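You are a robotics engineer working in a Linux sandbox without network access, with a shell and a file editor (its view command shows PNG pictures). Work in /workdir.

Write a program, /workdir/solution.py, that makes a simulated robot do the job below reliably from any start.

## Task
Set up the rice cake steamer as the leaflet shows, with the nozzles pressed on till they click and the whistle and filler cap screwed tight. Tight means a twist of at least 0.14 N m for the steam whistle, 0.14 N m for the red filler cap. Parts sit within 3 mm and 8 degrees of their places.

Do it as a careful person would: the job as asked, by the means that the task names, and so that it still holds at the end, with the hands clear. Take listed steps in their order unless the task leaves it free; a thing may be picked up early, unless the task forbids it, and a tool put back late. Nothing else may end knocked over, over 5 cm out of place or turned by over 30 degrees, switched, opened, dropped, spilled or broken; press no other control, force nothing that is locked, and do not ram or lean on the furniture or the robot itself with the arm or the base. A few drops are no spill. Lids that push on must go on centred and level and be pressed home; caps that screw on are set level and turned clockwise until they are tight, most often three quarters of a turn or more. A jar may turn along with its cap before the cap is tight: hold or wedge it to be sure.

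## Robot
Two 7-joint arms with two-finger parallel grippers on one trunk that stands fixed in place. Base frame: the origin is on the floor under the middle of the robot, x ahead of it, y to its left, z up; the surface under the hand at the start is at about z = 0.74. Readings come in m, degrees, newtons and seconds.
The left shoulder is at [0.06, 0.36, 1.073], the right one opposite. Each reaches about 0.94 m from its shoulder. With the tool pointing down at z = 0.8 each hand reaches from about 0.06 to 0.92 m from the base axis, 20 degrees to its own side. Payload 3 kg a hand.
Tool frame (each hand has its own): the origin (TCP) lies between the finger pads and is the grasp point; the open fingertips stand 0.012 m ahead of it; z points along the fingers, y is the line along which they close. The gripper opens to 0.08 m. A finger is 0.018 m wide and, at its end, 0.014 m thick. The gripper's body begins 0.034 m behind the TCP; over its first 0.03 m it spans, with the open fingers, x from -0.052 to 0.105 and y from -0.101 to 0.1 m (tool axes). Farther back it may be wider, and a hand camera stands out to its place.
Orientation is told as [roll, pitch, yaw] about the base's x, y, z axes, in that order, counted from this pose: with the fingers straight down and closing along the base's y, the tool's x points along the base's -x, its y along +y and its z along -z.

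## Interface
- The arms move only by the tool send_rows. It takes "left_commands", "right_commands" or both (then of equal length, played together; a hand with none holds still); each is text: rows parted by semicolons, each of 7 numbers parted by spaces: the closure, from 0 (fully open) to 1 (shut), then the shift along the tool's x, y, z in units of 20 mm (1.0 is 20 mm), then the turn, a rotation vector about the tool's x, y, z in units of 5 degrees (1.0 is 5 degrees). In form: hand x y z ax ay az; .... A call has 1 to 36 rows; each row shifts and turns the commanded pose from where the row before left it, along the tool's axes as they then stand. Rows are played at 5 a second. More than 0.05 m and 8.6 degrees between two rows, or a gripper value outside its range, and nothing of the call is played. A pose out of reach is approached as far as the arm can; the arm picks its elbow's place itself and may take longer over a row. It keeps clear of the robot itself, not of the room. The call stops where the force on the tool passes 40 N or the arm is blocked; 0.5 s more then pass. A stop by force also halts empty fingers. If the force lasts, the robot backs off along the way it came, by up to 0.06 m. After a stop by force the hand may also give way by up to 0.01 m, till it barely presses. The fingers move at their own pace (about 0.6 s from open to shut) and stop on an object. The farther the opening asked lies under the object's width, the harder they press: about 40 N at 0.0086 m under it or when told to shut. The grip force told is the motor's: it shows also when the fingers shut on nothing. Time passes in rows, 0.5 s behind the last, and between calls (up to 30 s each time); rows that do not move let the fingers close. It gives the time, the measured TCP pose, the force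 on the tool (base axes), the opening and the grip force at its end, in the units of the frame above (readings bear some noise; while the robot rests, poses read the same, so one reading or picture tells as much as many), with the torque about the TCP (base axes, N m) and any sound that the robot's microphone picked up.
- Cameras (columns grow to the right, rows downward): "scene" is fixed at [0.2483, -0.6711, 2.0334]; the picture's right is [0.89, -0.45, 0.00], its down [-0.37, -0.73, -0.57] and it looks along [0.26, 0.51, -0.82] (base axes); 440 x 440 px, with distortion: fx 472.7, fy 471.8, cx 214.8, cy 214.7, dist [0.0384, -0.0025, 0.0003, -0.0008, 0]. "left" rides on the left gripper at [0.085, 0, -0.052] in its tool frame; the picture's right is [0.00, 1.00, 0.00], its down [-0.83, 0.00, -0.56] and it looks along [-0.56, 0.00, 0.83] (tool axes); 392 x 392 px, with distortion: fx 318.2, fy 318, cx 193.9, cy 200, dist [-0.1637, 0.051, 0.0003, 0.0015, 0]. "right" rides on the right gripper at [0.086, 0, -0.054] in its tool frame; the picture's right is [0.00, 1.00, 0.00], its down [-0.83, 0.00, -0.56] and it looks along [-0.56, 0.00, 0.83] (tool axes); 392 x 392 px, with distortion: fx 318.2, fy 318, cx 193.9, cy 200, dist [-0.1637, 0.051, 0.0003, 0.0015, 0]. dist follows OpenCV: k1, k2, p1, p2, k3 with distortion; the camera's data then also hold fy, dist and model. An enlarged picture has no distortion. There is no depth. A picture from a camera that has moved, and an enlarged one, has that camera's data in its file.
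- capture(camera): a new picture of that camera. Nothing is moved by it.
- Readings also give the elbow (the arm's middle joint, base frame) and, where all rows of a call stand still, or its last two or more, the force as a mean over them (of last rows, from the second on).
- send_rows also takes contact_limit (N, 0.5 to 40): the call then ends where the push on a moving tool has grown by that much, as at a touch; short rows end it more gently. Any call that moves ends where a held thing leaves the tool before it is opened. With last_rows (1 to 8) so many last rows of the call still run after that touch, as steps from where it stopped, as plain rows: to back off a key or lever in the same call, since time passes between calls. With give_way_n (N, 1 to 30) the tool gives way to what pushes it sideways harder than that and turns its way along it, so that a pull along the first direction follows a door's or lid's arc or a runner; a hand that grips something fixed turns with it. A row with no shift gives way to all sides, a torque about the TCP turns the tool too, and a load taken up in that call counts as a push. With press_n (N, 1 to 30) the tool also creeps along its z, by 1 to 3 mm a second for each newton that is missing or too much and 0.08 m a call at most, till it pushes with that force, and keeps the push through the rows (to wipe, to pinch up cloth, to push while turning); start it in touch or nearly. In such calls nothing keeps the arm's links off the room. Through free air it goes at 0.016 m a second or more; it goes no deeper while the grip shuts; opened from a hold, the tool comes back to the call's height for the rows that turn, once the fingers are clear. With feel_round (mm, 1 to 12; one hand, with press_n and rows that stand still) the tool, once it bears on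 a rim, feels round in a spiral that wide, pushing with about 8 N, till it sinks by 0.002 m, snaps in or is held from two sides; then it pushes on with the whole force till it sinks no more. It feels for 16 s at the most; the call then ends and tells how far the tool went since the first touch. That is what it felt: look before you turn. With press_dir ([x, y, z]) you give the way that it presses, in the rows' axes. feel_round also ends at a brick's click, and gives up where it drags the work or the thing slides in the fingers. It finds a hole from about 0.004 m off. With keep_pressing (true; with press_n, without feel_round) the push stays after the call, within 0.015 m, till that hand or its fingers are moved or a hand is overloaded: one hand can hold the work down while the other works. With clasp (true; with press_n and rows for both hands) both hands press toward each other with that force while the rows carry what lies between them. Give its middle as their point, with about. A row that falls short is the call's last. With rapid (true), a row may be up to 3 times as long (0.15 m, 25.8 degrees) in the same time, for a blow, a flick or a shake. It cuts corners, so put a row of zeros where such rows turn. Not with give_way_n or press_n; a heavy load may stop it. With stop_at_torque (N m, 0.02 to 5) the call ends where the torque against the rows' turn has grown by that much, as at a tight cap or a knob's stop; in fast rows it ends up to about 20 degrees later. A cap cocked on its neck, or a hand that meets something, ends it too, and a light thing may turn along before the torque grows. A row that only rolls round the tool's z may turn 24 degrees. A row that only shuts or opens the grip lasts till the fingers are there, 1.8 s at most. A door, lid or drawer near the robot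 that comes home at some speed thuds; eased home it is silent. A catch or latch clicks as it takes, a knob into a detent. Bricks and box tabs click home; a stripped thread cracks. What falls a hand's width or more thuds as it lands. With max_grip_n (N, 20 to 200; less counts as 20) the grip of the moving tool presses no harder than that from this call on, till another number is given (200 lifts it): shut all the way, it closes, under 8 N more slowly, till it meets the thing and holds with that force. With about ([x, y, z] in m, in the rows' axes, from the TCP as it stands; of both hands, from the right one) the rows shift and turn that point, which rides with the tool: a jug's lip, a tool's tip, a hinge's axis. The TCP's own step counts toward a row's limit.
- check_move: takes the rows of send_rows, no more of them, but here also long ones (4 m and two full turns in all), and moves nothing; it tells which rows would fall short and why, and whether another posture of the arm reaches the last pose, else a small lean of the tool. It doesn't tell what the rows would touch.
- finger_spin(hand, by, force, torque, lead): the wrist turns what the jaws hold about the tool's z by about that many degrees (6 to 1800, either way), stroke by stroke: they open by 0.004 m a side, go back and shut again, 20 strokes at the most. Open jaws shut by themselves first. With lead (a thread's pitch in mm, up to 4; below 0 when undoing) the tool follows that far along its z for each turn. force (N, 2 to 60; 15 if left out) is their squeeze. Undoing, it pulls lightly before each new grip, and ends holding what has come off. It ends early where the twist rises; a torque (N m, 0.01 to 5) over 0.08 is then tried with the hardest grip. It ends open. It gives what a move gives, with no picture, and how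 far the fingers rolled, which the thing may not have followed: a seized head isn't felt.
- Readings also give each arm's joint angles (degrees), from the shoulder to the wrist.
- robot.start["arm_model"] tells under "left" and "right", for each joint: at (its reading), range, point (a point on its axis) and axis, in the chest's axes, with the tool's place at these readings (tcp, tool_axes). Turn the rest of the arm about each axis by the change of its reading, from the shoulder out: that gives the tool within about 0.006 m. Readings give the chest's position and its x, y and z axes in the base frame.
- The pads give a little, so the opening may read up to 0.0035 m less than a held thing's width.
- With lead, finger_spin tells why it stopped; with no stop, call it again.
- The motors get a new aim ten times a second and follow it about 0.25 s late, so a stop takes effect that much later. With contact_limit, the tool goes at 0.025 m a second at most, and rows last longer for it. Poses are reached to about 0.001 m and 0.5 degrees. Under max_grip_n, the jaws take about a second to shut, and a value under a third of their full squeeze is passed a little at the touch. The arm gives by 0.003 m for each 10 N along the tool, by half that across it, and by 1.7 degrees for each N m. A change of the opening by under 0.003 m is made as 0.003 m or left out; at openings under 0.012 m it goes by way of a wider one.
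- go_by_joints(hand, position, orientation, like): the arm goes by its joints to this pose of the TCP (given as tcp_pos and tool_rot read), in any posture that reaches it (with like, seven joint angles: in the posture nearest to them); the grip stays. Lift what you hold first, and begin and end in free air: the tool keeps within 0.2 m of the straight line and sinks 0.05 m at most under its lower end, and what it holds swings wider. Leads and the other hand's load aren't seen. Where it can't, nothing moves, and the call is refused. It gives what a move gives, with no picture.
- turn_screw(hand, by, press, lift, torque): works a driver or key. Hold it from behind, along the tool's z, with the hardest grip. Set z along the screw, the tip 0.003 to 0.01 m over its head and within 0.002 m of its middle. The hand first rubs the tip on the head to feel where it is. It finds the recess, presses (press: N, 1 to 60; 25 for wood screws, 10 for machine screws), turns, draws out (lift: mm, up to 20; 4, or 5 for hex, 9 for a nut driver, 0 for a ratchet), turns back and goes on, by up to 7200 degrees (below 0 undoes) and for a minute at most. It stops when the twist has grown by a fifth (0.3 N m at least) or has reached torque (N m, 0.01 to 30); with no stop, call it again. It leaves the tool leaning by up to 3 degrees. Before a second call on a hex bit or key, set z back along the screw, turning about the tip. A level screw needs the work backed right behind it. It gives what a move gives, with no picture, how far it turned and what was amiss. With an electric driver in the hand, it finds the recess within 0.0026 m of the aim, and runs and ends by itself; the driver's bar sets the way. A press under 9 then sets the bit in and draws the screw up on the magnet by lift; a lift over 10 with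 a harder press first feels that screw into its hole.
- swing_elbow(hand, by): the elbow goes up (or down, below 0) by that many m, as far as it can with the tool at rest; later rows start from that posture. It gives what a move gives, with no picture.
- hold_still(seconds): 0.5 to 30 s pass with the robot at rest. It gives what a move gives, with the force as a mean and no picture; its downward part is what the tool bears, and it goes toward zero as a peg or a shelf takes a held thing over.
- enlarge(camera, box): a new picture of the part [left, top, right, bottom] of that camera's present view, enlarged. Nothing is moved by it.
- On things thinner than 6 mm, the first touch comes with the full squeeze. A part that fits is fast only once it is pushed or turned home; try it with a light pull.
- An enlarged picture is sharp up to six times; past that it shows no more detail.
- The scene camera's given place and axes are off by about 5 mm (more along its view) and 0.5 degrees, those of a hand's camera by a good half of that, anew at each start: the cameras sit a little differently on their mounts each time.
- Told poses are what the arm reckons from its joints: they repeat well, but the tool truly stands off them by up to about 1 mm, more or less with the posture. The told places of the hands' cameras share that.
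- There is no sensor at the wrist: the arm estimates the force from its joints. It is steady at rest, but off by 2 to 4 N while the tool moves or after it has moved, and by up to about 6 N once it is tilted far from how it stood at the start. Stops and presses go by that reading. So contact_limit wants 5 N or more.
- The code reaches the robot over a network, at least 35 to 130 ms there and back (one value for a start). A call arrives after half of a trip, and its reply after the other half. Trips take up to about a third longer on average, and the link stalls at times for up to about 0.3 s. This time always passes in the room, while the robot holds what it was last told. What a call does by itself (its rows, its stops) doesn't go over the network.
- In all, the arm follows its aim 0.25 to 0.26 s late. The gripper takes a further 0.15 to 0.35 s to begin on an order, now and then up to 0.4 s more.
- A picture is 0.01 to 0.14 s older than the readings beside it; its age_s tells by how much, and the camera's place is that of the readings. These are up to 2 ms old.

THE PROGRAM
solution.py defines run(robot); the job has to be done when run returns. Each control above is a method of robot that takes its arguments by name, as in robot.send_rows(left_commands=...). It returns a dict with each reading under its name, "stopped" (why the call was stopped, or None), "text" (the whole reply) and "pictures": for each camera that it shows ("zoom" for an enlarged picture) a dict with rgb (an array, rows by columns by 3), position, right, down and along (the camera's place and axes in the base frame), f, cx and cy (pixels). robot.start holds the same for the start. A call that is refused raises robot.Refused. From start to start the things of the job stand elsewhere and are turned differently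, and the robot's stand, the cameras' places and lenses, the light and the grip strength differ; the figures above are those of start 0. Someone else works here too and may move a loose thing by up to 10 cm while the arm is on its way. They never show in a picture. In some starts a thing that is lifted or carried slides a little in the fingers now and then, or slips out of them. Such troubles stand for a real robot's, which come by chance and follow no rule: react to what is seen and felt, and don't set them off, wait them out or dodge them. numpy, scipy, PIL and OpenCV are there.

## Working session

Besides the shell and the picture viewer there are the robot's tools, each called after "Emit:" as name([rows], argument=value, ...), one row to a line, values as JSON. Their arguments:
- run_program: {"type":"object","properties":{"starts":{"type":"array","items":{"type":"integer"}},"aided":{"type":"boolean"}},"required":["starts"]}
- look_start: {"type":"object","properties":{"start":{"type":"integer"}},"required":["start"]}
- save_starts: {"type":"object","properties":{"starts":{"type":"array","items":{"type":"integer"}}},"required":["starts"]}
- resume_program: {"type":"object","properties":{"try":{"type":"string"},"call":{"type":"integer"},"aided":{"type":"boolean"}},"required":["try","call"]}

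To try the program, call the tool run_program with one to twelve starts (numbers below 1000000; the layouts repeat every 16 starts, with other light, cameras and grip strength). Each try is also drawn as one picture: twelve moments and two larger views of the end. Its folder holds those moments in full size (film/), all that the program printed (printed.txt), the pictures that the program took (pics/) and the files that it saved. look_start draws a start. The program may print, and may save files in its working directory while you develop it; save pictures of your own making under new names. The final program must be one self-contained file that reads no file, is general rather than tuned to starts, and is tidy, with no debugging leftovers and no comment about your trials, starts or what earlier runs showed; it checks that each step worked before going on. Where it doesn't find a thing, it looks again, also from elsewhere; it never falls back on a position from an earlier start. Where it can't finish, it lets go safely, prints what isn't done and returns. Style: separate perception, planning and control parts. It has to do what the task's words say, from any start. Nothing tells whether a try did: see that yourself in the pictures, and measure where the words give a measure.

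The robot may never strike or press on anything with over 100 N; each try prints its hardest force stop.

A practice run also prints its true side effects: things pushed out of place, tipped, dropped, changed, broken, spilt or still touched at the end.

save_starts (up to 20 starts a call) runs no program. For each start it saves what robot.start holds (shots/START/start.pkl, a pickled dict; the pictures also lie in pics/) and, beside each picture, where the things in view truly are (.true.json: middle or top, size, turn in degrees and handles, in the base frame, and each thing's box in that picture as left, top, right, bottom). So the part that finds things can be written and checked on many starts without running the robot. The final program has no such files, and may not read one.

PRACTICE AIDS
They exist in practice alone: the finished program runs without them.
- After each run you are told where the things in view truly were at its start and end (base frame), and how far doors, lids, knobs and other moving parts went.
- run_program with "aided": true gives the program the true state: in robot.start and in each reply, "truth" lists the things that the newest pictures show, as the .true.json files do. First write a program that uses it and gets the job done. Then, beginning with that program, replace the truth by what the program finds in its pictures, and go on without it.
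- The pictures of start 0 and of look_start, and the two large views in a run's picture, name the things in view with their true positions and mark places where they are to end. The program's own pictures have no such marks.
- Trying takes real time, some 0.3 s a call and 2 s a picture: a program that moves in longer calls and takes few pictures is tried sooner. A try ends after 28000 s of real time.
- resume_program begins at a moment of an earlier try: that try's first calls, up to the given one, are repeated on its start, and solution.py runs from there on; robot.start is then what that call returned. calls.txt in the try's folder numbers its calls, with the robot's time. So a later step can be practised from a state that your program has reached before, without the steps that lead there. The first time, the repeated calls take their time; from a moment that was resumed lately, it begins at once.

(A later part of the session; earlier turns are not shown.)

```bash
cd /workdir && ls && wc -l src/*.py && cat build.py && cat src/00_head.py src/10_shape.py src/12_kinds.py
```

```text
both.sh
build.py
data
dev
e1.py
e2.py
ed.py
final.py
fits.pkl
lg.sh
log.txt
mont.py
pics
runs
seg.sh
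sf.py
shots
sm.py
solution.py
src
st.py
start0
sv.py
t1.py
t10.py
t11.py
t12.py
t13.py
t14.py
t15.py
t16.py
t17.py
t18.py
t19.py
t2.py
t20.py
t21.py
t22.py
t23.py
t24.py
t25.py
t26.py
t27.py
t28.py
t29.py
t3.py
t30.py
t31.py
t4.py
t5.py
t6.py
t7.py
t8.py
t9.py
tdrop.py
tdrop2.py
tfind.py
tmap.py
tmp
tplan.py
truth.py
tsurv.py
v
    83 src/00_head.py
   106 src/10_shape.py
   168 src/12_kinds.py
   202 src/20_view.py
    91 src/25_locate.py
   285 src/30_find.py
   115 src/35_scene.py
   155 src/40_reach.py
   324 src/42_plan.py
   148 src/50_arm.py
   313 src/55_work.py
   114 src/60_job.py
  2104 total
"""build.py [dev modules...]: joins src/*.py into solution.py; dev modules are appended for practice runs."""
import glob,sys
text='\n\n'.join(open(f).read() for f in sorted(glob.glob('/workdir/src/*.py')))
open('/workdir/final.py','w').write(text)
for m in sys.argv[1:]: text+='\n\n'+open(f'/workdir/dev/{m}.py').read()
open('/workdir/solution.py','w').write(text); compile(text,'solution.py','exec'); print(len(text.split('\n')),'lines')
"""Sets up the rice cake steamer as its leaflet shows.

The order is: lid on the boiler, filler cap, whistle, four nozzles, four strainers, four moulds, pusher.

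The file has five parts: models (what the things look like), perception (where they are), planning
(how a hand can take and set them), control (moving the arms) and the job that ties these together.
Poses are 4 x 4 matrices in the base frame, lengths are metres and angles degrees unless noted.
"""
import collections
import contextlib
import functools
import itertools
from dataclasses import dataclass, replace

import cv2
import numpy as np
from scipy.ndimage import find_objects, maximum_filter1d
from scipy.spatial.transform import Rotation

MM = 0.001
X, Y, Z = np.eye(3)


def shift(x=0.0, y=0.0, z=0.0):
    pose = np.eye(4)
    pose[:3, 3] = x, y, z
    return pose


def turn(axis, degrees):
    pose = np.eye(4)
    pose[:3, :3] = cv2.Rodrigues(np.radians(degrees) * np.asarray(axis, float))[0]
    return pose


def inverse(pose):
    return np.linalg.inv(pose)


def transform(pose, points):
    return np.asarray(points) @ pose[:3, :3].T + pose[:3, 3]


def length(vectors):
    return np.linalg.norm(vectors, axis=-1)


def unit(vectors):
    return vectors / np.maximum(length(vectors), 1e-12)[..., None]


def heading(vector):
    return np.degrees(np.arctan2(vector[1], vector[0]))


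def angle_between(a, b):
    return np.degrees(np.arccos(np.clip(np.dot(unit(a), unit(b)), -1, 1)))


def tilt_of(pose):
    return angle_between(pose[:3, 2], Z)


def wrap(degrees):
    return (degrees + 180) % 360 - 180


def nudged(pose, change):
    """The pose shifted by change[:3] and turned about its own origin by the rotation vector change[3:]."""
    result = pose.copy()
    result[:3, :3] = Rotation.from_rotvec(change[3:]).as_matrix() @ pose[:3, :3]
    result[:3, 3] += change[:3]
    return result


def difference(pose, start):
    """The change that nudges start onto pose."""
    spin = Rotation.from_matrix(pose[:3, :3] @ start[:3, :3].T).as_rotvec()
    return np.r_[pose[:3, 3] - start[:3, 3], spin]


def disc(radius):
    return cv2.getStructuringElement(cv2.MORPH_ELLIPSE, (2 * int(radius) + 1,) * 2)
# ======================================================================================================
# Models
# ======================================================================================================

class Shape:
    """A rigid body made of upright cones and boxes, with the edges that show on it. Given in mm.

    cones: (x, y, z0, z1, r0, r1); boxes: (x0, x1, y0, y1, z0, z1); rings: (x, y, z, r);
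    lines: (x0, y0, z0, x1, y1, z1). The outlines of the taller cones count as edges, too.
    dots: (z, r, count) of a ring of dark holes in its top.
    """

    def __init__(self, cones=(), boxes=(), rings=(), lines=(), dots=None):
        self.dots = dots
        self.cones = np.reshape(cones, (-1, 6)) * MM
        self.boxes = np.reshape(boxes, (-1, 3, 2)) * MM
        self.rings = np.reshape(rings, (-1, 4)) * MM
        self.lines = np.reshape(lines, (-1, 2, 3)) * MM
        self.hulls = [np.vstack([circle(x, y, z0, r0, 24), circle(x, y, z1, r1, 24)])
                      for x, y, z0, z1, r0, r1 in self.cones]
        self.hulls += [np.array(list(itertools.product(*box))) for box in self.boxes]
        self.corners = np.vstack(self.hulls)
        self.middle = (self.corners.min(0) + self.corners.max(0)) / 2
        self.radius = length(self.corners - self.middle).max()

    def distance(self, points):
        """A lower bound of the distance to the body; below zero inside it."""
        nearest = np.full(len(points), np.inf)
        if len(self.cones):
            x, y, z0, z1, r0, r1 = self.cones.T
            z = points[:, 2:]
            slope = (r1 - r0) / (z1 - z0)
            out = np.hypot(points[:, :1] - x, points[:, 1:2] - y) - r0 - slope * (np.clip(z, z0, z1) - z0)
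            nearest = np.maximum(out / np.hypot(1, slope), np.maximum(z0 - z, z - z1)).min(1)
        if len(self.boxes):
            out = np.maximum(self.boxes[:, :, 0] - points[:, None], points[:, None] - self.boxes[:, :, 1])
            nearest = np.minimum(nearest, out.max(2).min(1))
        return nearest

    def hides(self, points, eye, margin):
        """Which of the points the body, grown by the margin, hides from the eye."""
        rays = unit(eye - points)
        along = np.einsum('ij,ij->i', self.middle - points, rays)
        reach = self.radius + abs(margin)
        hidden = np.zeros(len(points), bool)
        live = np.flatnonzero(length(points + along[:, None] * rays - self.middle) < reach)
        gone, end = np.maximum(along - reach, MM), np.minimum(along + reach, length(eye - points))
        while len(live):
            gap = self.distance(points[live] + gone[live, None] * rays[live]) - margin
            hidden[live[gap < 0]] = True
            gone[live] += np.maximum(gap, MM + 0.02 * gone[live])
            live = live[(gap >= 0) & (gone[live] < end[live])]
        return hidden

    def edges(self, eye, spacing):
        """Points on the edges that the eye can see, and the edges' directions there."""
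        points, directions = [], []
        for x, y, z, r in self.rings:
            ring = circle(x, y, z, r, max(10, int(2 * np.pi * r / spacing)))
            points.append(ring)
            directions.append(np.cross(Z, ring - (x, y, z)) / r)
        lines = list(self.lines)
        for x, y, z0, z1, r0, r1 in self.cones[self.cones[:, 3] - self.cones[:, 2] > 5 * MM]:
            aside = eye[:2] - (x, y)
            cosine = (r0 + (r1 - r0) * (eye[2] - z0) / (z1 - z0)) / max(length(aside), 1e-9)
            for side in (-1, 1) if abs(cosine) < 0.7 else ():
                angle = np.arctan2(aside[1], aside[0]) + side * np.arccos(cosine)
                out = np.array([np.cos(angle), np.sin(angle), 0])
                lines.append((out * r0 + (x, y, z0), out * r1 + (x, y, z1)))
        for start, end in lines:
            seen = length(np.cross(end - start, unit(eye - start)))
            count = int(np.clip(seen / spacing, 1, 60))
            points.append(start + (np.arange(count)[:, None] + 0.5) / count * (end - start))
            directions.append(np.tile(unit(end - start), (count, 1)))
        points, directions = np.vstack(points), np.vstack(directions)
        seen = ~self.hides(points, eye, -0.15 * MM)
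        return points[seen], directions[seen]

    def surface(self, spacing):
        """Points that cover the boxes and the cones' mantles."""
        def steps(low, high):
            return np.linspace(low, high, 2 + int((high - low) / spacing))

        points = [circle(x, y, z, np.interp(z, (z0, z1), (r0, r1)), 8 + int(2 * np.pi * r0 / spacing))
                  for x, y, z0, z1, r0, r1 in self.cones for z in steps(z0, z1)]
        for box in self.boxes:
            grid = np.array(list(itertools.product(*(steps(*span) for span in box))))
            points.append(grid[np.isclose(grid[:, :, None], box).any((1, 2))])
        return np.vstack(points)


def circle(x, y, z, radius, count):
    angles = np.arange(count) * 2 * np.pi / count
    return np.c_[x + radius * np.cos(angles), y + radius * np.sin(angles), np.full(count, z)]


def lathe(profile, x=0.0, y=0.0):
    """The cones of a turned profile of (radius, height) pairs."""
    return [(x, y, z0, z1, r0, r1) for (r0, z0), (r1, z1) in zip(profile, profile[1:]) if z1 > z0]


def rectangle(half_x, half_y, z, corner=0.0):
    """The four sides of a level rectangle, leaving out its corners."""
    x, y = half_x - corner, half_y - corner
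    return [line for s in (-1, 1) for line in ((-x, s * half_y, z, x, s * half_y, z),
                                               (s * half_x, -y, z, s * half_x, y, z))]
@dataclass(eq=False)
class Kind:
    """A sort of thing. Its frame has z up along its axis and the origin under its foot. Given in mm."""
    name: str
    shape: Shape
    tint: tuple
    face: tuple = ()            # big things: (x, half length, half width, z) of what shows from above
    rests: tuple = (0,)         # the tilts in which it can lie on a level surface
    bore: tuple = ()            # (radius, height) of an edge in its foot, if both ends have the same outline
    sway: float = 10            # the tilt from which it comes back to standing; 0 if it needs a holder
    leans: bool = False         # whether it can stand aslant in a holder or on a thread
    grips: tuple = ()           # (height, width) of the places where the pads can hold it
    grip_axis: tuple = (0, 0)
    seats: tuple = ()           # (x, y, z) of its places, on the lid or (the lid's own) on the boiler
    sinks: float = 0            # how far it goes down from meeting its place to being home
    enters: float = 6           # under which height over its home it must first bear, if it has gone in
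    fixing: str = 'set'         # 'set', 'press' or 'screw'
    travel: float = 0           # how far it goes down in being pressed or screwed on
    pitch: float = 0            # of its thread


@dataclass(eq=False)
class Thing:
    kind: Kind
    pose: np.ndarray

    @property
    def body(self):
        return self.kind.shape, self.pose

    @property
    def middle(self):
        return transform(self.pose, self.kind.shape.middle)

    @property
    def bottom(self):
        return transform(self.pose, self.kind.shape.corners)[:, 2].min()

    @property
    def flipped(self):
        return self.pose @ shift(*2 * self.kind.shape.middle) @ turn(X, 180)


def resting(shape, tilt):
    """The pose in which the body, tilted about y, lies on the plane z = 0 with its middle over the origin."""
    pose = turn(Y, tilt)
    return shift(*-transform(pose, shape.middle)[:2], -transform(pose, shape.corners)[:, 2].min()) @ pose


def lid_shape():
    stubs = [(x, STUB_Y) for x in STUB_XS]
    posts = [(stub, [(5.8, 0), (5.8, 6.8), (4.3, 8.7)]) for stub in stubs]
    posts += [(KNOB, [(9, 0), (11.7, 12), (11.7, 22), (9.5, 25)]),
              (NECK, [(11.55, 0), (11.55, 10), (10.3, 11.5)]),
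              (TUBE, [(9.65, 0), (9.65, 30.1)]),
              (STUD, [(3.5, 0), (3.5, 8.5), (2.5, 10)])]
    rings = [(stub, z, r) for stub in stubs for z, r in ((0, 5.6), (8.7, 3.8))]
    rings += [(NECK, 0, 11.55), (NECK, 11.5, 9.8), (TUBE, 0, 9.65), (TUBE, 30.1, 9.65), (TUBE, 30.1, 7.45),
              (KNOB, 23.5, 11)]
    return Shape(cones=[cone for at, profile in posts for cone in lathe([(r, PLATE + z) for r, z in profile], *at)],
                 boxes=[(-134, 134, -69, 69, SKIRT, PLATE), (-128, 128, -63, 63, 0, SKIRT)],
                 rings=[(*at, PLATE + z, r) for at, z, r in rings],
                 lines=rectangle(134, 69, PLATE, 2))


def leaflet_shape():
    """A folded card: its face rises from the front edge at x = 0, and a prop stands behind it."""
    slope = np.tan(np.radians(60))
    steps = [(x, x + 12, -210, 210, max(x * slope - 10, 0), 5 + x * slope) for x in range(0, 165, 6)]
    sides = [(0, y, 5, 165, y, 5 + 165 * slope) for y in (-210, 210)]
    return Shape(boxes=[*steps, (165, 215, -210, 210, 0, 290), (10, 215, -210, 210, 0, 4)],
                 lines=[(0, -210, 5, 0, 210, 5), *sides])


def turned_part(profile, rings, dots=None):
    return Shape(lathe(profile), rings=[(0, 0, z, r) for r, z in rings], dots=dots)


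# Tints: the lowest and highest log(green / red), log(green / blue) and brightness.
GREEN = ((0.25, 0.0, 0), (2.0, 2.0, 1))
STEEL = ((-0.22, -0.3, 0), (0.2, 0.3, 1))
SILVER = ((-0.2, -0.25, 0.27), (0.2, 0.3, 1))
BRASS = ((-0.8, 0.68, 0.12), (0.15, 4.0, 1))
BAMBOO = ((-0.35, 0.35, 0.08), (0.15, 1.4, 1))
WOOD = ((-0.8, 0.2, 0.08), (-0.19, 0.95, 1))
RED = ((-4.0, -0.3, 0.15), (-0.8, 0.5, 1))
TINTS = (GREEN, STEEL, SILVER, BRASS, BAMBOO, WOOD, RED)
TABLE_HUE = (0.47, 0.36)        # the first two of these for the table in plain light

TABLE_Z = 0.74
SKIRT, PLATE, FOOT = 8, 10.3, 11.1      # heights on the lid: its rim's underside, its top, the feet of its parts
STUB_XS, STUB_Y = (-90, -30, 30, 90), -32
KNOB, NECK, STUD, TUBE = (0, 18), (-90, 33), (55, 33), (108, 36)
RACK_HOLES = (-100, -50, 0, 50, 100)

BOILER = Kind('boiler', tint=STEEL, face=(0, 132, 67, 85), shape=Shape(
    boxes=[(-132, 132, -67, 67, 0, 85), (-148, 148, -30, 30, 55, 75)],
    lines=rectangle(132, 67, 85, 6) + rectangle(129, 64, 85, 6)))
RACK = Kind('rack', tint=WOOD, face=(0, 125, 28, 24), shape=Shape(
    boxes=[(-125, 125, -28, 28, 0, 24)], lines=rectangle(125, 28, 24, 2),
    rings=[(x, 0, 24, 5.9) for x in RACK_HOLES]))
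LEAFLET = Kind('leaflet', leaflet_shape(), STEEL, face=(30, 30, 212, 5))
LID = Kind('lid', lid_shape(), STEEL, face=(0, 134, 69, PLATE),
           grips=((25, 23.4),), grip_axis=KNOB, seats=((0, 0, 85 - SKIRT),), sinks=SKIRT, enters=3.5)
CAP = Kind('filler cap',
           turned_part([(16.5, 0), (17.1, 1), (17.1, 13), (16.2, 14.2)], [(16.2, 14.2), (16.5, 0), (12.3, 0)]),
           RED, rests=(0, 90, 180), bore=(12.3, 0), sway=30, grips=((11, 34.2), (5, 34.2)),
           seats=((*NECK, FOOT),), sinks=10.5, enters=8, fixing='screw', travel=4, pitch=2)
WHISTLE = Kind('whistle',
               turned_part([(12.4, 0), (12.4, 12.1), (7.35, 12.1), (7.35, 56.1), (4, 60)],
                           [(12.3, 0), (12.3, 12.1), (4, 60), (7.35, 56.1), (4.3, 0)]),
               BRASS, rests=(0, 96.5), leans=True, grips=((44, 14.7),),
               seats=((*STUD, FOOT),), sinks=9, enters=7.5, fixing='screw', travel=3.5, pitch=1.2)
NOZZLE = Kind('nozzle',
              turned_part([(21, 0), (21, 3.5), (13.5, 3.5), (13.5, 15.5), (12.4, 18.5)],
                          [(21, 0), (21, 3.5), (12.4, 18.5), (7.4, 18.5), (7.4, 0)]),
              BRASS, rests=(0, 120, 180), sway=45, grips=((13.8, 27), (17.5, 27), (2, 42)),
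              seats=tuple((x, STUB_Y, FOOT) for x in STUB_XS), sinks=8, enters=8, fixing='press', travel=5.5)
STRAINER = Kind('strainer',
                turned_part([(4.6, 0), (5.7, 1.5), (5.7, 7), (12.8, 7), (12.8, 14), (11.8, 17)],
                            [(11.8, 17), (12.8, 7), (4.6, 0)], dots=(17, 9.2, 12)),
                SILVER, rests=(0, 41, 90, 180), grips=((15, 25.6), (10, 25.6)),
                seats=tuple((x, STUB_Y, FOOT + 11.5) for x in STUB_XS), sinks=7)
MOULD = Kind('mould', turned_part([(19, 0), (19, 72)], [(19, 72), (15.45, 72), (19, 0), (15.6, 0)]),
             BAMBOO, rests=(0, 90), bore=(14.3, 2), grips=((61, 38), (11, 38)),
             seats=tuple((x, STUB_Y, FOOT + 3.5) for x in STUB_XS), sinks=25)
PUSHER = Kind('pusher',
              turned_part([(4, 0), (5.45, 2), (5.45, 86), (7.5, 86), (8.9, 89), (8.9, 116), (7.5, 118)],
                          [(8.6, 116.7), (8.35, 87.8), (5.45, 2)]),
              WOOD, rests=(0, 88), sway=0, leans=True, grips=((104, 17.8),), seats=((*TUBE, FOOT),), sinks=29)
# A loose lid lies on the table or on the boiler's rim, or is propped up at an end or a side.
LID_RESTS = [np.eye(4), shift(z=81 * MM)] + [
    shift(z=half * MM * np.sin(np.radians(tilt))) @ turn(axis, sign * tilt)
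    for axis, half, tilt in ((Y, 128, 6), (X, 63, 12), (Y, 128, 22), (Y, 128, 32), (X, 63, 45)) for sign in (-1, 1)]
BIG_THINGS = (LEAFLET, LID, BOILER, RACK)
PARTS = (CAP, WHISTLE, NOZZLE, STRAINER, MOULD, PUSHER)
STEPS = [(kind, seat) for kind in (LID, *PARTS) for seat in kind.seats]     # in the leaflet's order

FULL_OPENING = 0.08
PAD_MIDDLE = 3.5 * MM
FINGERS_DOWN = turn(Y, 180)
NOMINAL_MOUNT = shift(0.0862, 0, -0.0543) @ turn(Y, -34.23) @ turn(Z, 90)
PICTURE_SIZE = 392
PAD_BOXES = ((0, 262, 120, 382), (272, 262, 392, 382))     # where the open pads show in the hand's picture


def finger_boxes(opening):
    half = opening / 2 / MM
    return [(-x, x, *sorted((side * (half + y0), side * (half + y1))), z0, z1) for side in (-1, 1)
            for x, y0, y1, z0, z1 in ((9, 0, 14.5, -6, 12.3), (10, 7, 21, -14, -5), (11, 10, 27, -40, -13))]


def pad_edges(opening):
    """The edges of the finger pads in the tool's frame."""
    half = opening / 2 / MM
    edges = [(8.75, 9.4, -5, 8.75, 9.4, 9), (-8.75, 1, -5.18, -8.75, 6.5, -5.18), (8.75, 1, 9.89, 8.75, 7.5, 9.89),
             (8, 8, -5.6, -8, 8, -5.6), (8.75, 1, -5.1, 8.75, 6.5, -5.1)]
    return Shape(boxes=[(-0.1, 0.1) * 3], lines=[(x0, side * (half + y0), z0, x1, side * (half + y1), z1)
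                                                 for side in (-1, 1) for x0, y0, z0, x1, y1, z1 in edges])


GRIPPER_BODY = Shape(boxes=[(-22, 22, -102, 102, -100, -33), (-31, 31, -45, 45, -100, -70),
                            (-53, -20, -18, 18, -84, -44), (-38, 38, -86, 0, -155, -108), (-6, 6, 0, 104, -128, -100),
                            (72, 112, -16, 16, -76, -56), (78, 106, -16, 16, -82, -50), (82, 100, -16, 16, -86, -46),
                            (20, 60, -16, 16, -108, -72), (55, 90, -16, 16, -96, -60)],
                     cones=lathe([(47, -268), (47, -100)]))
WRIST_BALL = 0.07 * np.array([(x, y, -np.sqrt(1 - x * x - y * y))       # the lower half of a ball as thick as the arm
                              for x, y in itertools.product(np.linspace(-0.99, 0.99, 11), repeat=2) if x * x + y * y < 1])
```

```bash
cd /workdir && cat src/20_view.py src/25_locate.py
```

```text
# ======================================================================================================
# Perception
# ======================================================================================================

class View:
    """An undistorted picture, the pose of its camera, and the bodies that ride in front of that camera."""

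    def __init__(self, picture, camera, blockers=()):
        self.rgb = np.ascontiguousarray(picture['rgb'], np.uint8)
        self.focal = picture['f']
        self.centre = np.array([picture['cx'], picture['cy']]) - 0.5
        self.size = np.array(self.rgb.shape[1::-1])
        self.camera = camera
        self.eye = camera[:3, 3]
        self.blockers = list(blockers)
        smooth = cv2.GaussianBlur(self.rgb.astype(np.float32) / 255, (0, 0), 0.8)
        self.lab = cv2.cvtColor(smooth, cv2.COLOR_RGB2Lab)
        self.masks = {}

    def has(self, tint):
        """Which pixels are of the tint, once the colour cast that the table shows is taken out."""
        def masks(tints):
            return {each: cv2.inRange(tints, *np.array(each, float)) > 0 for each in TINTS}

        if not self.masks:
            red, green, blue = cv2.split(cv2.GaussianBlur(self.rgb.astype(np.float32) / 255, (0, 0), 1.2) + 0.03)
            brightness = np.minimum(np.maximum(red, green) - 0.03, 1)
            tints = cv2.merge([np.log(green / red), np.log(green / blue), brightness])
            table = tints[masks(tints)[GREEN]][::25, :2]
            tints[..., :2] -= np.clip(np.median(table, 0) - TABLE_HUE, -0.2, 0.2) if len(table) > 1000 else 0
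            self.masks = masks(tints)
        return self.masks[tint]

    def project(self, points):
        local = (points - self.eye) @ self.camera[:3, :3]
        return self.centre + self.focal * local[..., :2] / np.maximum(local[..., 2:], 0.005)

    def ray(self, pixels):
        pixels = np.asarray(pixels, float)
        local = np.concatenate([(pixels - self.centre) / self.focal, np.ones_like(pixels[..., :1])], -1)
        return unit(local @ self.camera[:3, :3].T)

    def at_height(self, pixels, z):
        rays = self.ray(pixels)
        return self.eye + rays * (z - self.eye[2]) / np.minimum(rays[..., 2:], -1e-3)

    def inside(self, pixels, border=0):
        return np.all((pixels >= border) & (pixels <= self.size - 1 - border), -1)

    def pixel_size(self, points):
        return np.maximum((points - self.eye) @ self.camera[:3, 2], 0.02) / self.focal

    def shows(self, points, others=(), border=4):
        """Which of the points lie in the picture with none of the (shape, pose) bodies before them."""
        shown = self.inside(self.project(points), border)
        for shape, pose in [*self.blockers, *others]:
            back = inverse(pose)
            shown[shown] = ~shape.hides(transform(back, points[shown]), transform(back, self.eye), 0.8 * MM)
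        return shown

    def outline(self, shape, pose, corner=0, size=None):
        """The pixels that the body covers, in the whole picture or in a square window of it."""
        mask = np.zeros((size, size) if size else self.rgb.shape[:2], np.uint8)
        for hull in shape.hulls:
            pixels = np.clip(self.project(transform(pose, hull)) - corner, -3000, 3000)
            cv2.fillConvexPoly(mask, cv2.convexHull(np.int32(pixels * 8)), 1, shift=3)
        return mask


def sample(image, pixels):
    """The image's values at an array (rows, columns, 2) of pixel places."""
    return cv2.remap(image, pixels.astype(np.float32), None, cv2.INTER_LINEAR, borderMode=cv2.BORDER_REPLICATE)


def dottedness(shape, pose, view, shifts=np.zeros((1, 3))):
    """How clearly the body's ring of holes shows after each of the shifts, from 0 to 1; a half if it faces away."""
    if unit(view.eye - pose[:3, 3]) @ pose[:3, 2] < 0.35:
        return np.full(len(shifts), 0.5)
    z, radius, count = shape.dots
    rings = transform(pose, circle(0, 0, z * MM, radius * MM, 4 * count)) + shifts[:, None]
    power = np.abs(np.fft.rfft(sample(view.lab, view.project(rings))[..., 0])) ** 2
    return np.minimum(1.2 * power[:, count - 1:count + 2].sum(1) / (power[:, 2:].sum(1) + 1000), 1)


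class Trace:
    """The edges of a body that one view should show, and the search for them in that view."""
    LEAST_CONTRAST = 1.2

    def __init__(self, shape, pose, view, others):
        self.shape, self.view = shape, view
        self.pixel = float(view.pixel_size(transform(pose, shape.middle)))
        spacing = max(3 * self.pixel, MM, shape.radius / 70)
        points, directions = shape.edges(transform(inverse(pose), view.eye), spacing)
        shown = view.shows(transform(pose, points), others)
        self.points, self.directions = points[shown], directions[shown]
        self.share = shown.sum() / (len(shown) + 1)     # of the edges that nothing hides or cuts off

    def pixels(self, pose):
        return self.view.project(transform(pose, self.points))

    def normals(self, pose):
        ahead = self.view.project(transform(pose, self.points + 0.1 * MM * self.directions))
        return unit(ahead - self.pixels(pose))[:, ::-1] * (-1, 1)

    def contrast(self, pose, width):
        """The colour's rate of change across each edge point, at offsets of up to width pixels."""
        normals = self.normals(pose)
        offsets = np.arange(-np.ceil(width) - 1, np.ceil(width) + 1.1, 0.5)
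        places = self.pixels(pose)[:, None] + offsets[:, None] * normals[:, None]
        along = (normals[:, ::-1] * (-1, 1))[:, None]
        colours = sum(sample(self.view.lab, places + k * along) for k in (-1.2, 0, 1.2)) / 3
        return offsets[1:-1], length(colours[:, 2:] - colours[:, :-2])

    def shift_scores(self, pose, shifts, blur):
        """How well the edges match the picture after each of the shifts."""
        normals, pixels = self.normals(pose), self.pixels(pose)
        moved = self.view.project(transform(pose, self.points) + shifts[:, None])
        across = np.einsum('sij,ij->si', moved - pixels, normals)
        offsets, contrast = self.contrast(pose, np.abs(across).max() + 1)
        spread = max(2 * blur / self.pixel, 1.0)
        peaks = np.where(local_peaks(contrast), np.tanh((contrast / 4) ** 2) + contrast / 20, 0).astype(np.float32)
        score = cv2.dilate(peaks, np.ones((1, 2 * int(spread / 2) + 1), np.uint8))
        score = cv2.GaussianBlur(score, (2 * int(2 * spread) + 1, 1), spread / 2)
        index = np.clip(np.rint((across - offsets[0]) * 2).astype(int), 0, len(offsets) - 1)
        scores = score[np.arange(len(pixels)), index].sum(1)
        return scores * (1 + dottedness(self.shape, pose, self.view, shifts)) if self.shape.dots else scores

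    def matches(self, pose, slack):
        """For each edge point the offset (pixels) of the likeliest edge near it, and that edge's contrast."""
        width = max(slack / self.pixel, 1.5)
        offsets, contrast = self.contrast(pose, width + 0.5)
        liking = np.where(local_peaks(contrast) & (contrast > self.LEAST_CONTRAST), contrast, 0)
        best = (liking * np.exp(-(offsets / width) ** 2)).argmax(1).clip(1, len(offsets) - 2)
        rows = np.arange(len(best))
        before, peak, after = (contrast[rows, best + k] for k in (-1, 0, 1))
        fine = np.clip(0.25 * (after - before) / np.maximum(2 * peak - before - after, 1e-6), -0.25, 0.25)
        return offsets[best] + fine, liking[rows, best]


def local_peaks(values):
    peaks = np.zeros(values.shape, bool)
    peaks[:, 1:-1] = (values[:, 1:-1] >= values[:, :-2]) & (values[:, 1:-1] > values[:, 2:])
    return peaks


@dataclass
class Fit:
    pose: np.ndarray
    support: float = 0.0    # the share of the expected edge points that the pictures show
    count: int = 0          # the number of expected edge points


def likeliest(fits):
    return max(fits, key=lambda fit: fit.support)


def freedom(shifts=(0, 0, 0), turns=(0, 0, 0), axes=np.eye(3)):
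    """How far a pose may be off along (mm) and about (degrees) the axes: one column for each way."""
    both = np.kron(np.eye(2), axes) * np.r_[np.multiply(shifts, MM), np.radians(turns)]
    return both[:, length(both.T) > 0]


def fit_edges(shape, guess, views, ways, search=0.0, others=(), slack=1.5 * MM):
    """Moves the body from the guess, within the ways that it is free in, until its edges lie on the pictures'.

    With search, it first tries all shifts up to that size along the first two ways.
    """
    def traced(pose):
        return [t for t in (Trace(shape, pose, view, others) for view in views) if len(t.points) > 3]

    def posed(amounts):
        return nudged(guess @ shift(*shape.middle), ways @ amounts) @ shift(*-shape.middle)

    amounts = np.zeros(ways.shape[1])
    traces = traced(guess)
    if search and traces:
        steps = np.linspace(-search, search, 2 * int(np.clip(search / (0.5 * MM), 3, 15)) + 1)
        grid = np.array(list(itertools.product(steps, steps))) / length(ways.T[:2])
        scores = sum(t.shift_scores(guess, grid @ ways[:3, :2].T, steps[1] - steps[0]) for t in traces)
        amounts[:2] = grid[scores.argmax()]
        traces = traced(posed(amounts))
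    if not traces:
        return Fit(guess)
    for width in slack * np.array([1, 1, 0.7, 0.5, 0.35, 0.3]):
        pose = posed(amounts)
        tried = [posed(amounts + 1e-3 * step) for step in np.eye(len(amounts))]
        normal, pull = np.eye(len(amounts)), -amounts
        for trace in traces:
            offsets, contrast = trace.matches(pose, width)
            pixels, normals = trace.pixels(pose), trace.normals(pose)
            slopes = np.array([np.einsum('ij,ij->i', trace.pixels(p) - pixels, normals) for p in tried]).T * 1e3
            tolerance = max(0.5 * width / trace.pixel, 0.7)
            noise = max(0.3 * MM / trace.pixel, 1.0)
            weights = np.tanh((contrast / 4) ** 2) / (1 + (offsets / tolerance) ** 2) / noise ** 2
            normal = normal + slopes.T @ (weights[:, None] * slopes)
            pull = pull + slopes.T @ (weights * offsets)
        amounts = amounts + np.linalg.solve(normal, pull)
    pose, hits = posed(amounts), []
    for trace in traces:
        offsets, contrast = trace.matches(pose, 0.5 * MM)
        hits.extend((contrast > 0) & (np.abs(offsets) < max(0.45 * MM / trace.pixel, 1.0)))
    return Fit(pose, float(np.mean(hits)), len(hits))
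def stitched(tiles):
    """One picture out of enlarged tiles of the same view."""
    focal = tiles[0]['f']
    scales = [focal / tile['f'] for tile in tiles]
    centres = [np.array([tile['cx'], tile['cy']]) * scale for tile, scale in zip(tiles, scales)]
    centre = np.max(centres, 0)
    ends = [centre - c + np.multiply(t['rgb'].shape[1::-1], s) for t, s, c in zip(tiles, scales, centres)]
    width, height = np.max(ends, 0).astype(int)
    rgb = np.zeros((height, width, 3), np.uint8)
    for i, (tile, scale, own) in enumerate(zip(tiles, scales, centres)):
        placing = np.c_[scale * np.eye(2), centre - own + (scale - 1) / 2]
        cv2.warpAffine(np.ascontiguousarray(tile['rgb'], np.uint8), placing, (width, height), rgb,
                       borderMode=cv2.BORDER_TRANSPARENT if i else cv2.BORDER_REPLICATE)
    return {'rgb': rgb, 'f': focal, 'cx': centre[0], 'cy': centre[1]}


def camera_mount(pictures, opening):
    """The hand camera's true pose in the tool's frame, from where it sees the finger pads."""
    pads, views = pad_edges(opening), [View(picture, NOMINAL_MOUNT) for picture in pictures]
    toward = unit(-NOMINAL_MOUNT[:3, 3])
    axes = np.c_[Y, np.cross(toward, Y), toward]
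    rough = max((fit_edges(pads, shift(*toward * depth * MM), views, freedom((4, 4, 2), (0.3,) * 3, axes), 11 * MM)
                 for depth in range(-11, 12, 2)), key=lambda fit: fit.support * fit.count)
    fit = fit_edges(pads, rough.pose, views, freedom((4, 4, 4), (1, 1, 1), axes), slack=0.7 * MM)
    return inverse(fit.pose) @ NOMINAL_MOUNT if fit.support > 0.6 else None


def leanings(pose, lean=5):
    """The poses of a part that leans to any side, in a holder or on something."""
    return [pose @ shift(z=12 * MM) @ turn(Z, side) @ turn(Y, lean) @ shift(z=-12 * MM) for side in range(0, 360, 45)]


def locate(thing, views, others, search=8 * MM):
    """Where a resting thing is. It is taken to have moved, or even to lean, only if that fits clearly better."""
    def fitted(guesses, search, tilt=0.3):
        ways = freedom((5, 5, max(tilt - 2, 1)), (tilt, tilt, 4))
        return likeliest(fit_edges(thing.kind.shape, guess, views, ways, search, others) for guess in guesses)

    best, middle, lying = fitted([thing.pose], 0), shift(*thing.middle), 10 < tilt_of(thing.pose) < 170
    if best.support < 0.93:
        swings = (0, -7, 7, -14, 14) if lying else (0,)
        moved = fitted([middle @ turn(Z, swing) @ inverse(middle) @ thing.pose for swing in swings], search)
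        best = moved if moved.support > best.support + 0.04 else best
    if best.support < 0.8 and thing.kind.leans and not lying:
        leaning = fitted([thing.pose, *leanings(thing.pose)], search, 3)
        best = leaning if leaning.support > best.support + 0.12 else best
    if best.support < 0.62 and thing.kind in PARTS:
        propped = fitted(leanings(best.pose, 12) + leanings(best.pose, 26), search, 5)
        best = propped if propped.support > max(best.support + 0.15, 0.65) else best
    return best


def is_seated(thing, view, others):
    """Whether a part that should be on its seat shows there, neither too high nor askew."""
    kind, ways = thing.kind, freedom((2, 2, 1), (1.5, 1.5, 0))
    guesses = [thing.pose] + leanings(thing.pose) * (kind is WHISTLE)
    fit = likeliest(fit_edges(kind.shape, guess, [view], ways, search, others)
                    for guess in guesses for search in (0, 3 * MM))
    aside = np.cross((fit.pose - thing.pose)[:3, 3], unit(thing.middle - view.eye))
    shows = fit.support > 0.6 and (not kind.shape.dots or dottedness(kind.shape, fit.pose, view)[0] > 0.4)
    return shows and length(aside) < 4 * MM and tilt_of(fit.pose) < (1.9 if kind is PUSHER else 8)


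def locate_held(thing, view, tool, others):
    """Where a held thing is. It is taken to have slid, or even swung, between the pads only if that fits better."""
    def fitted(guess, shifts=(3, 3, 1), turns=(0.5, 0.5, 0.5), search=8 * MM, slack=1.5 * MM):
        ways = freedom(shifts, turns, tool[:3, [0, 2, 1]])
        return fit_edges(thing.kind.shape, guess, [view], ways, search, others, slack)

    def worth(fit):
        return fit.support * min(fit.count / max(steady.count, 1), 1)

    steady = fitted(thing.pose, (0.5, 0.2, 0.5), search=0, slack=MM)
    slid = max((fitted(shift(z=-sunk * MM) @ thing.pose) for sunk in (0, 7, 14)), key=worth)
    swings = [turn(Y, angle) for angle in (0, -4, 4, -10, 10, -18, 18)] + [turn(X, -7), turn(X, 7)]
    swung = max((fitted(tool @ swing @ inverse(tool) @ thing.pose, turns=(1, 3, 5)) for swing in swings), key=worth)
    return (steady, slid, swung)[np.argmax([worth(steady), worth(slid) - 0.06, worth(swung) - 0.09])]


def is_reversed(thing, view):
    """Whether the view shows that a part with two like ends lies the other way round than was thought."""
    for pose in (thing.pose, thing.flipped) if thing.kind.bore else ():
        eye = transform(inverse(pose), view.eye)
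        radius, height = np.multiply(thing.kind.bore, MM)
        if 0.55 < -unit(eye)[2] <= (0.93 if height else 1):     # a sunken edge shows only from aside
            far_side = pose @ turn(Z, heading(-eye) - 70)
            arcs = np.array([circle(0, 0, height, radius + out * MM, 154)[:60] for out in np.arange(0.9, -4.1, -0.15)])
            colours = sample(view.lab, view.project(transform(far_side, arcs))).reshape(len(arcs), 10, 6, 3).mean(2)
            steps = length(colours[4:] - colours[:-4]).mean(1)
            return (steps[:9].max() > 1.6 * np.median(steps[12:]) + 1.2) != (pose is thing.pose)
    return False
```

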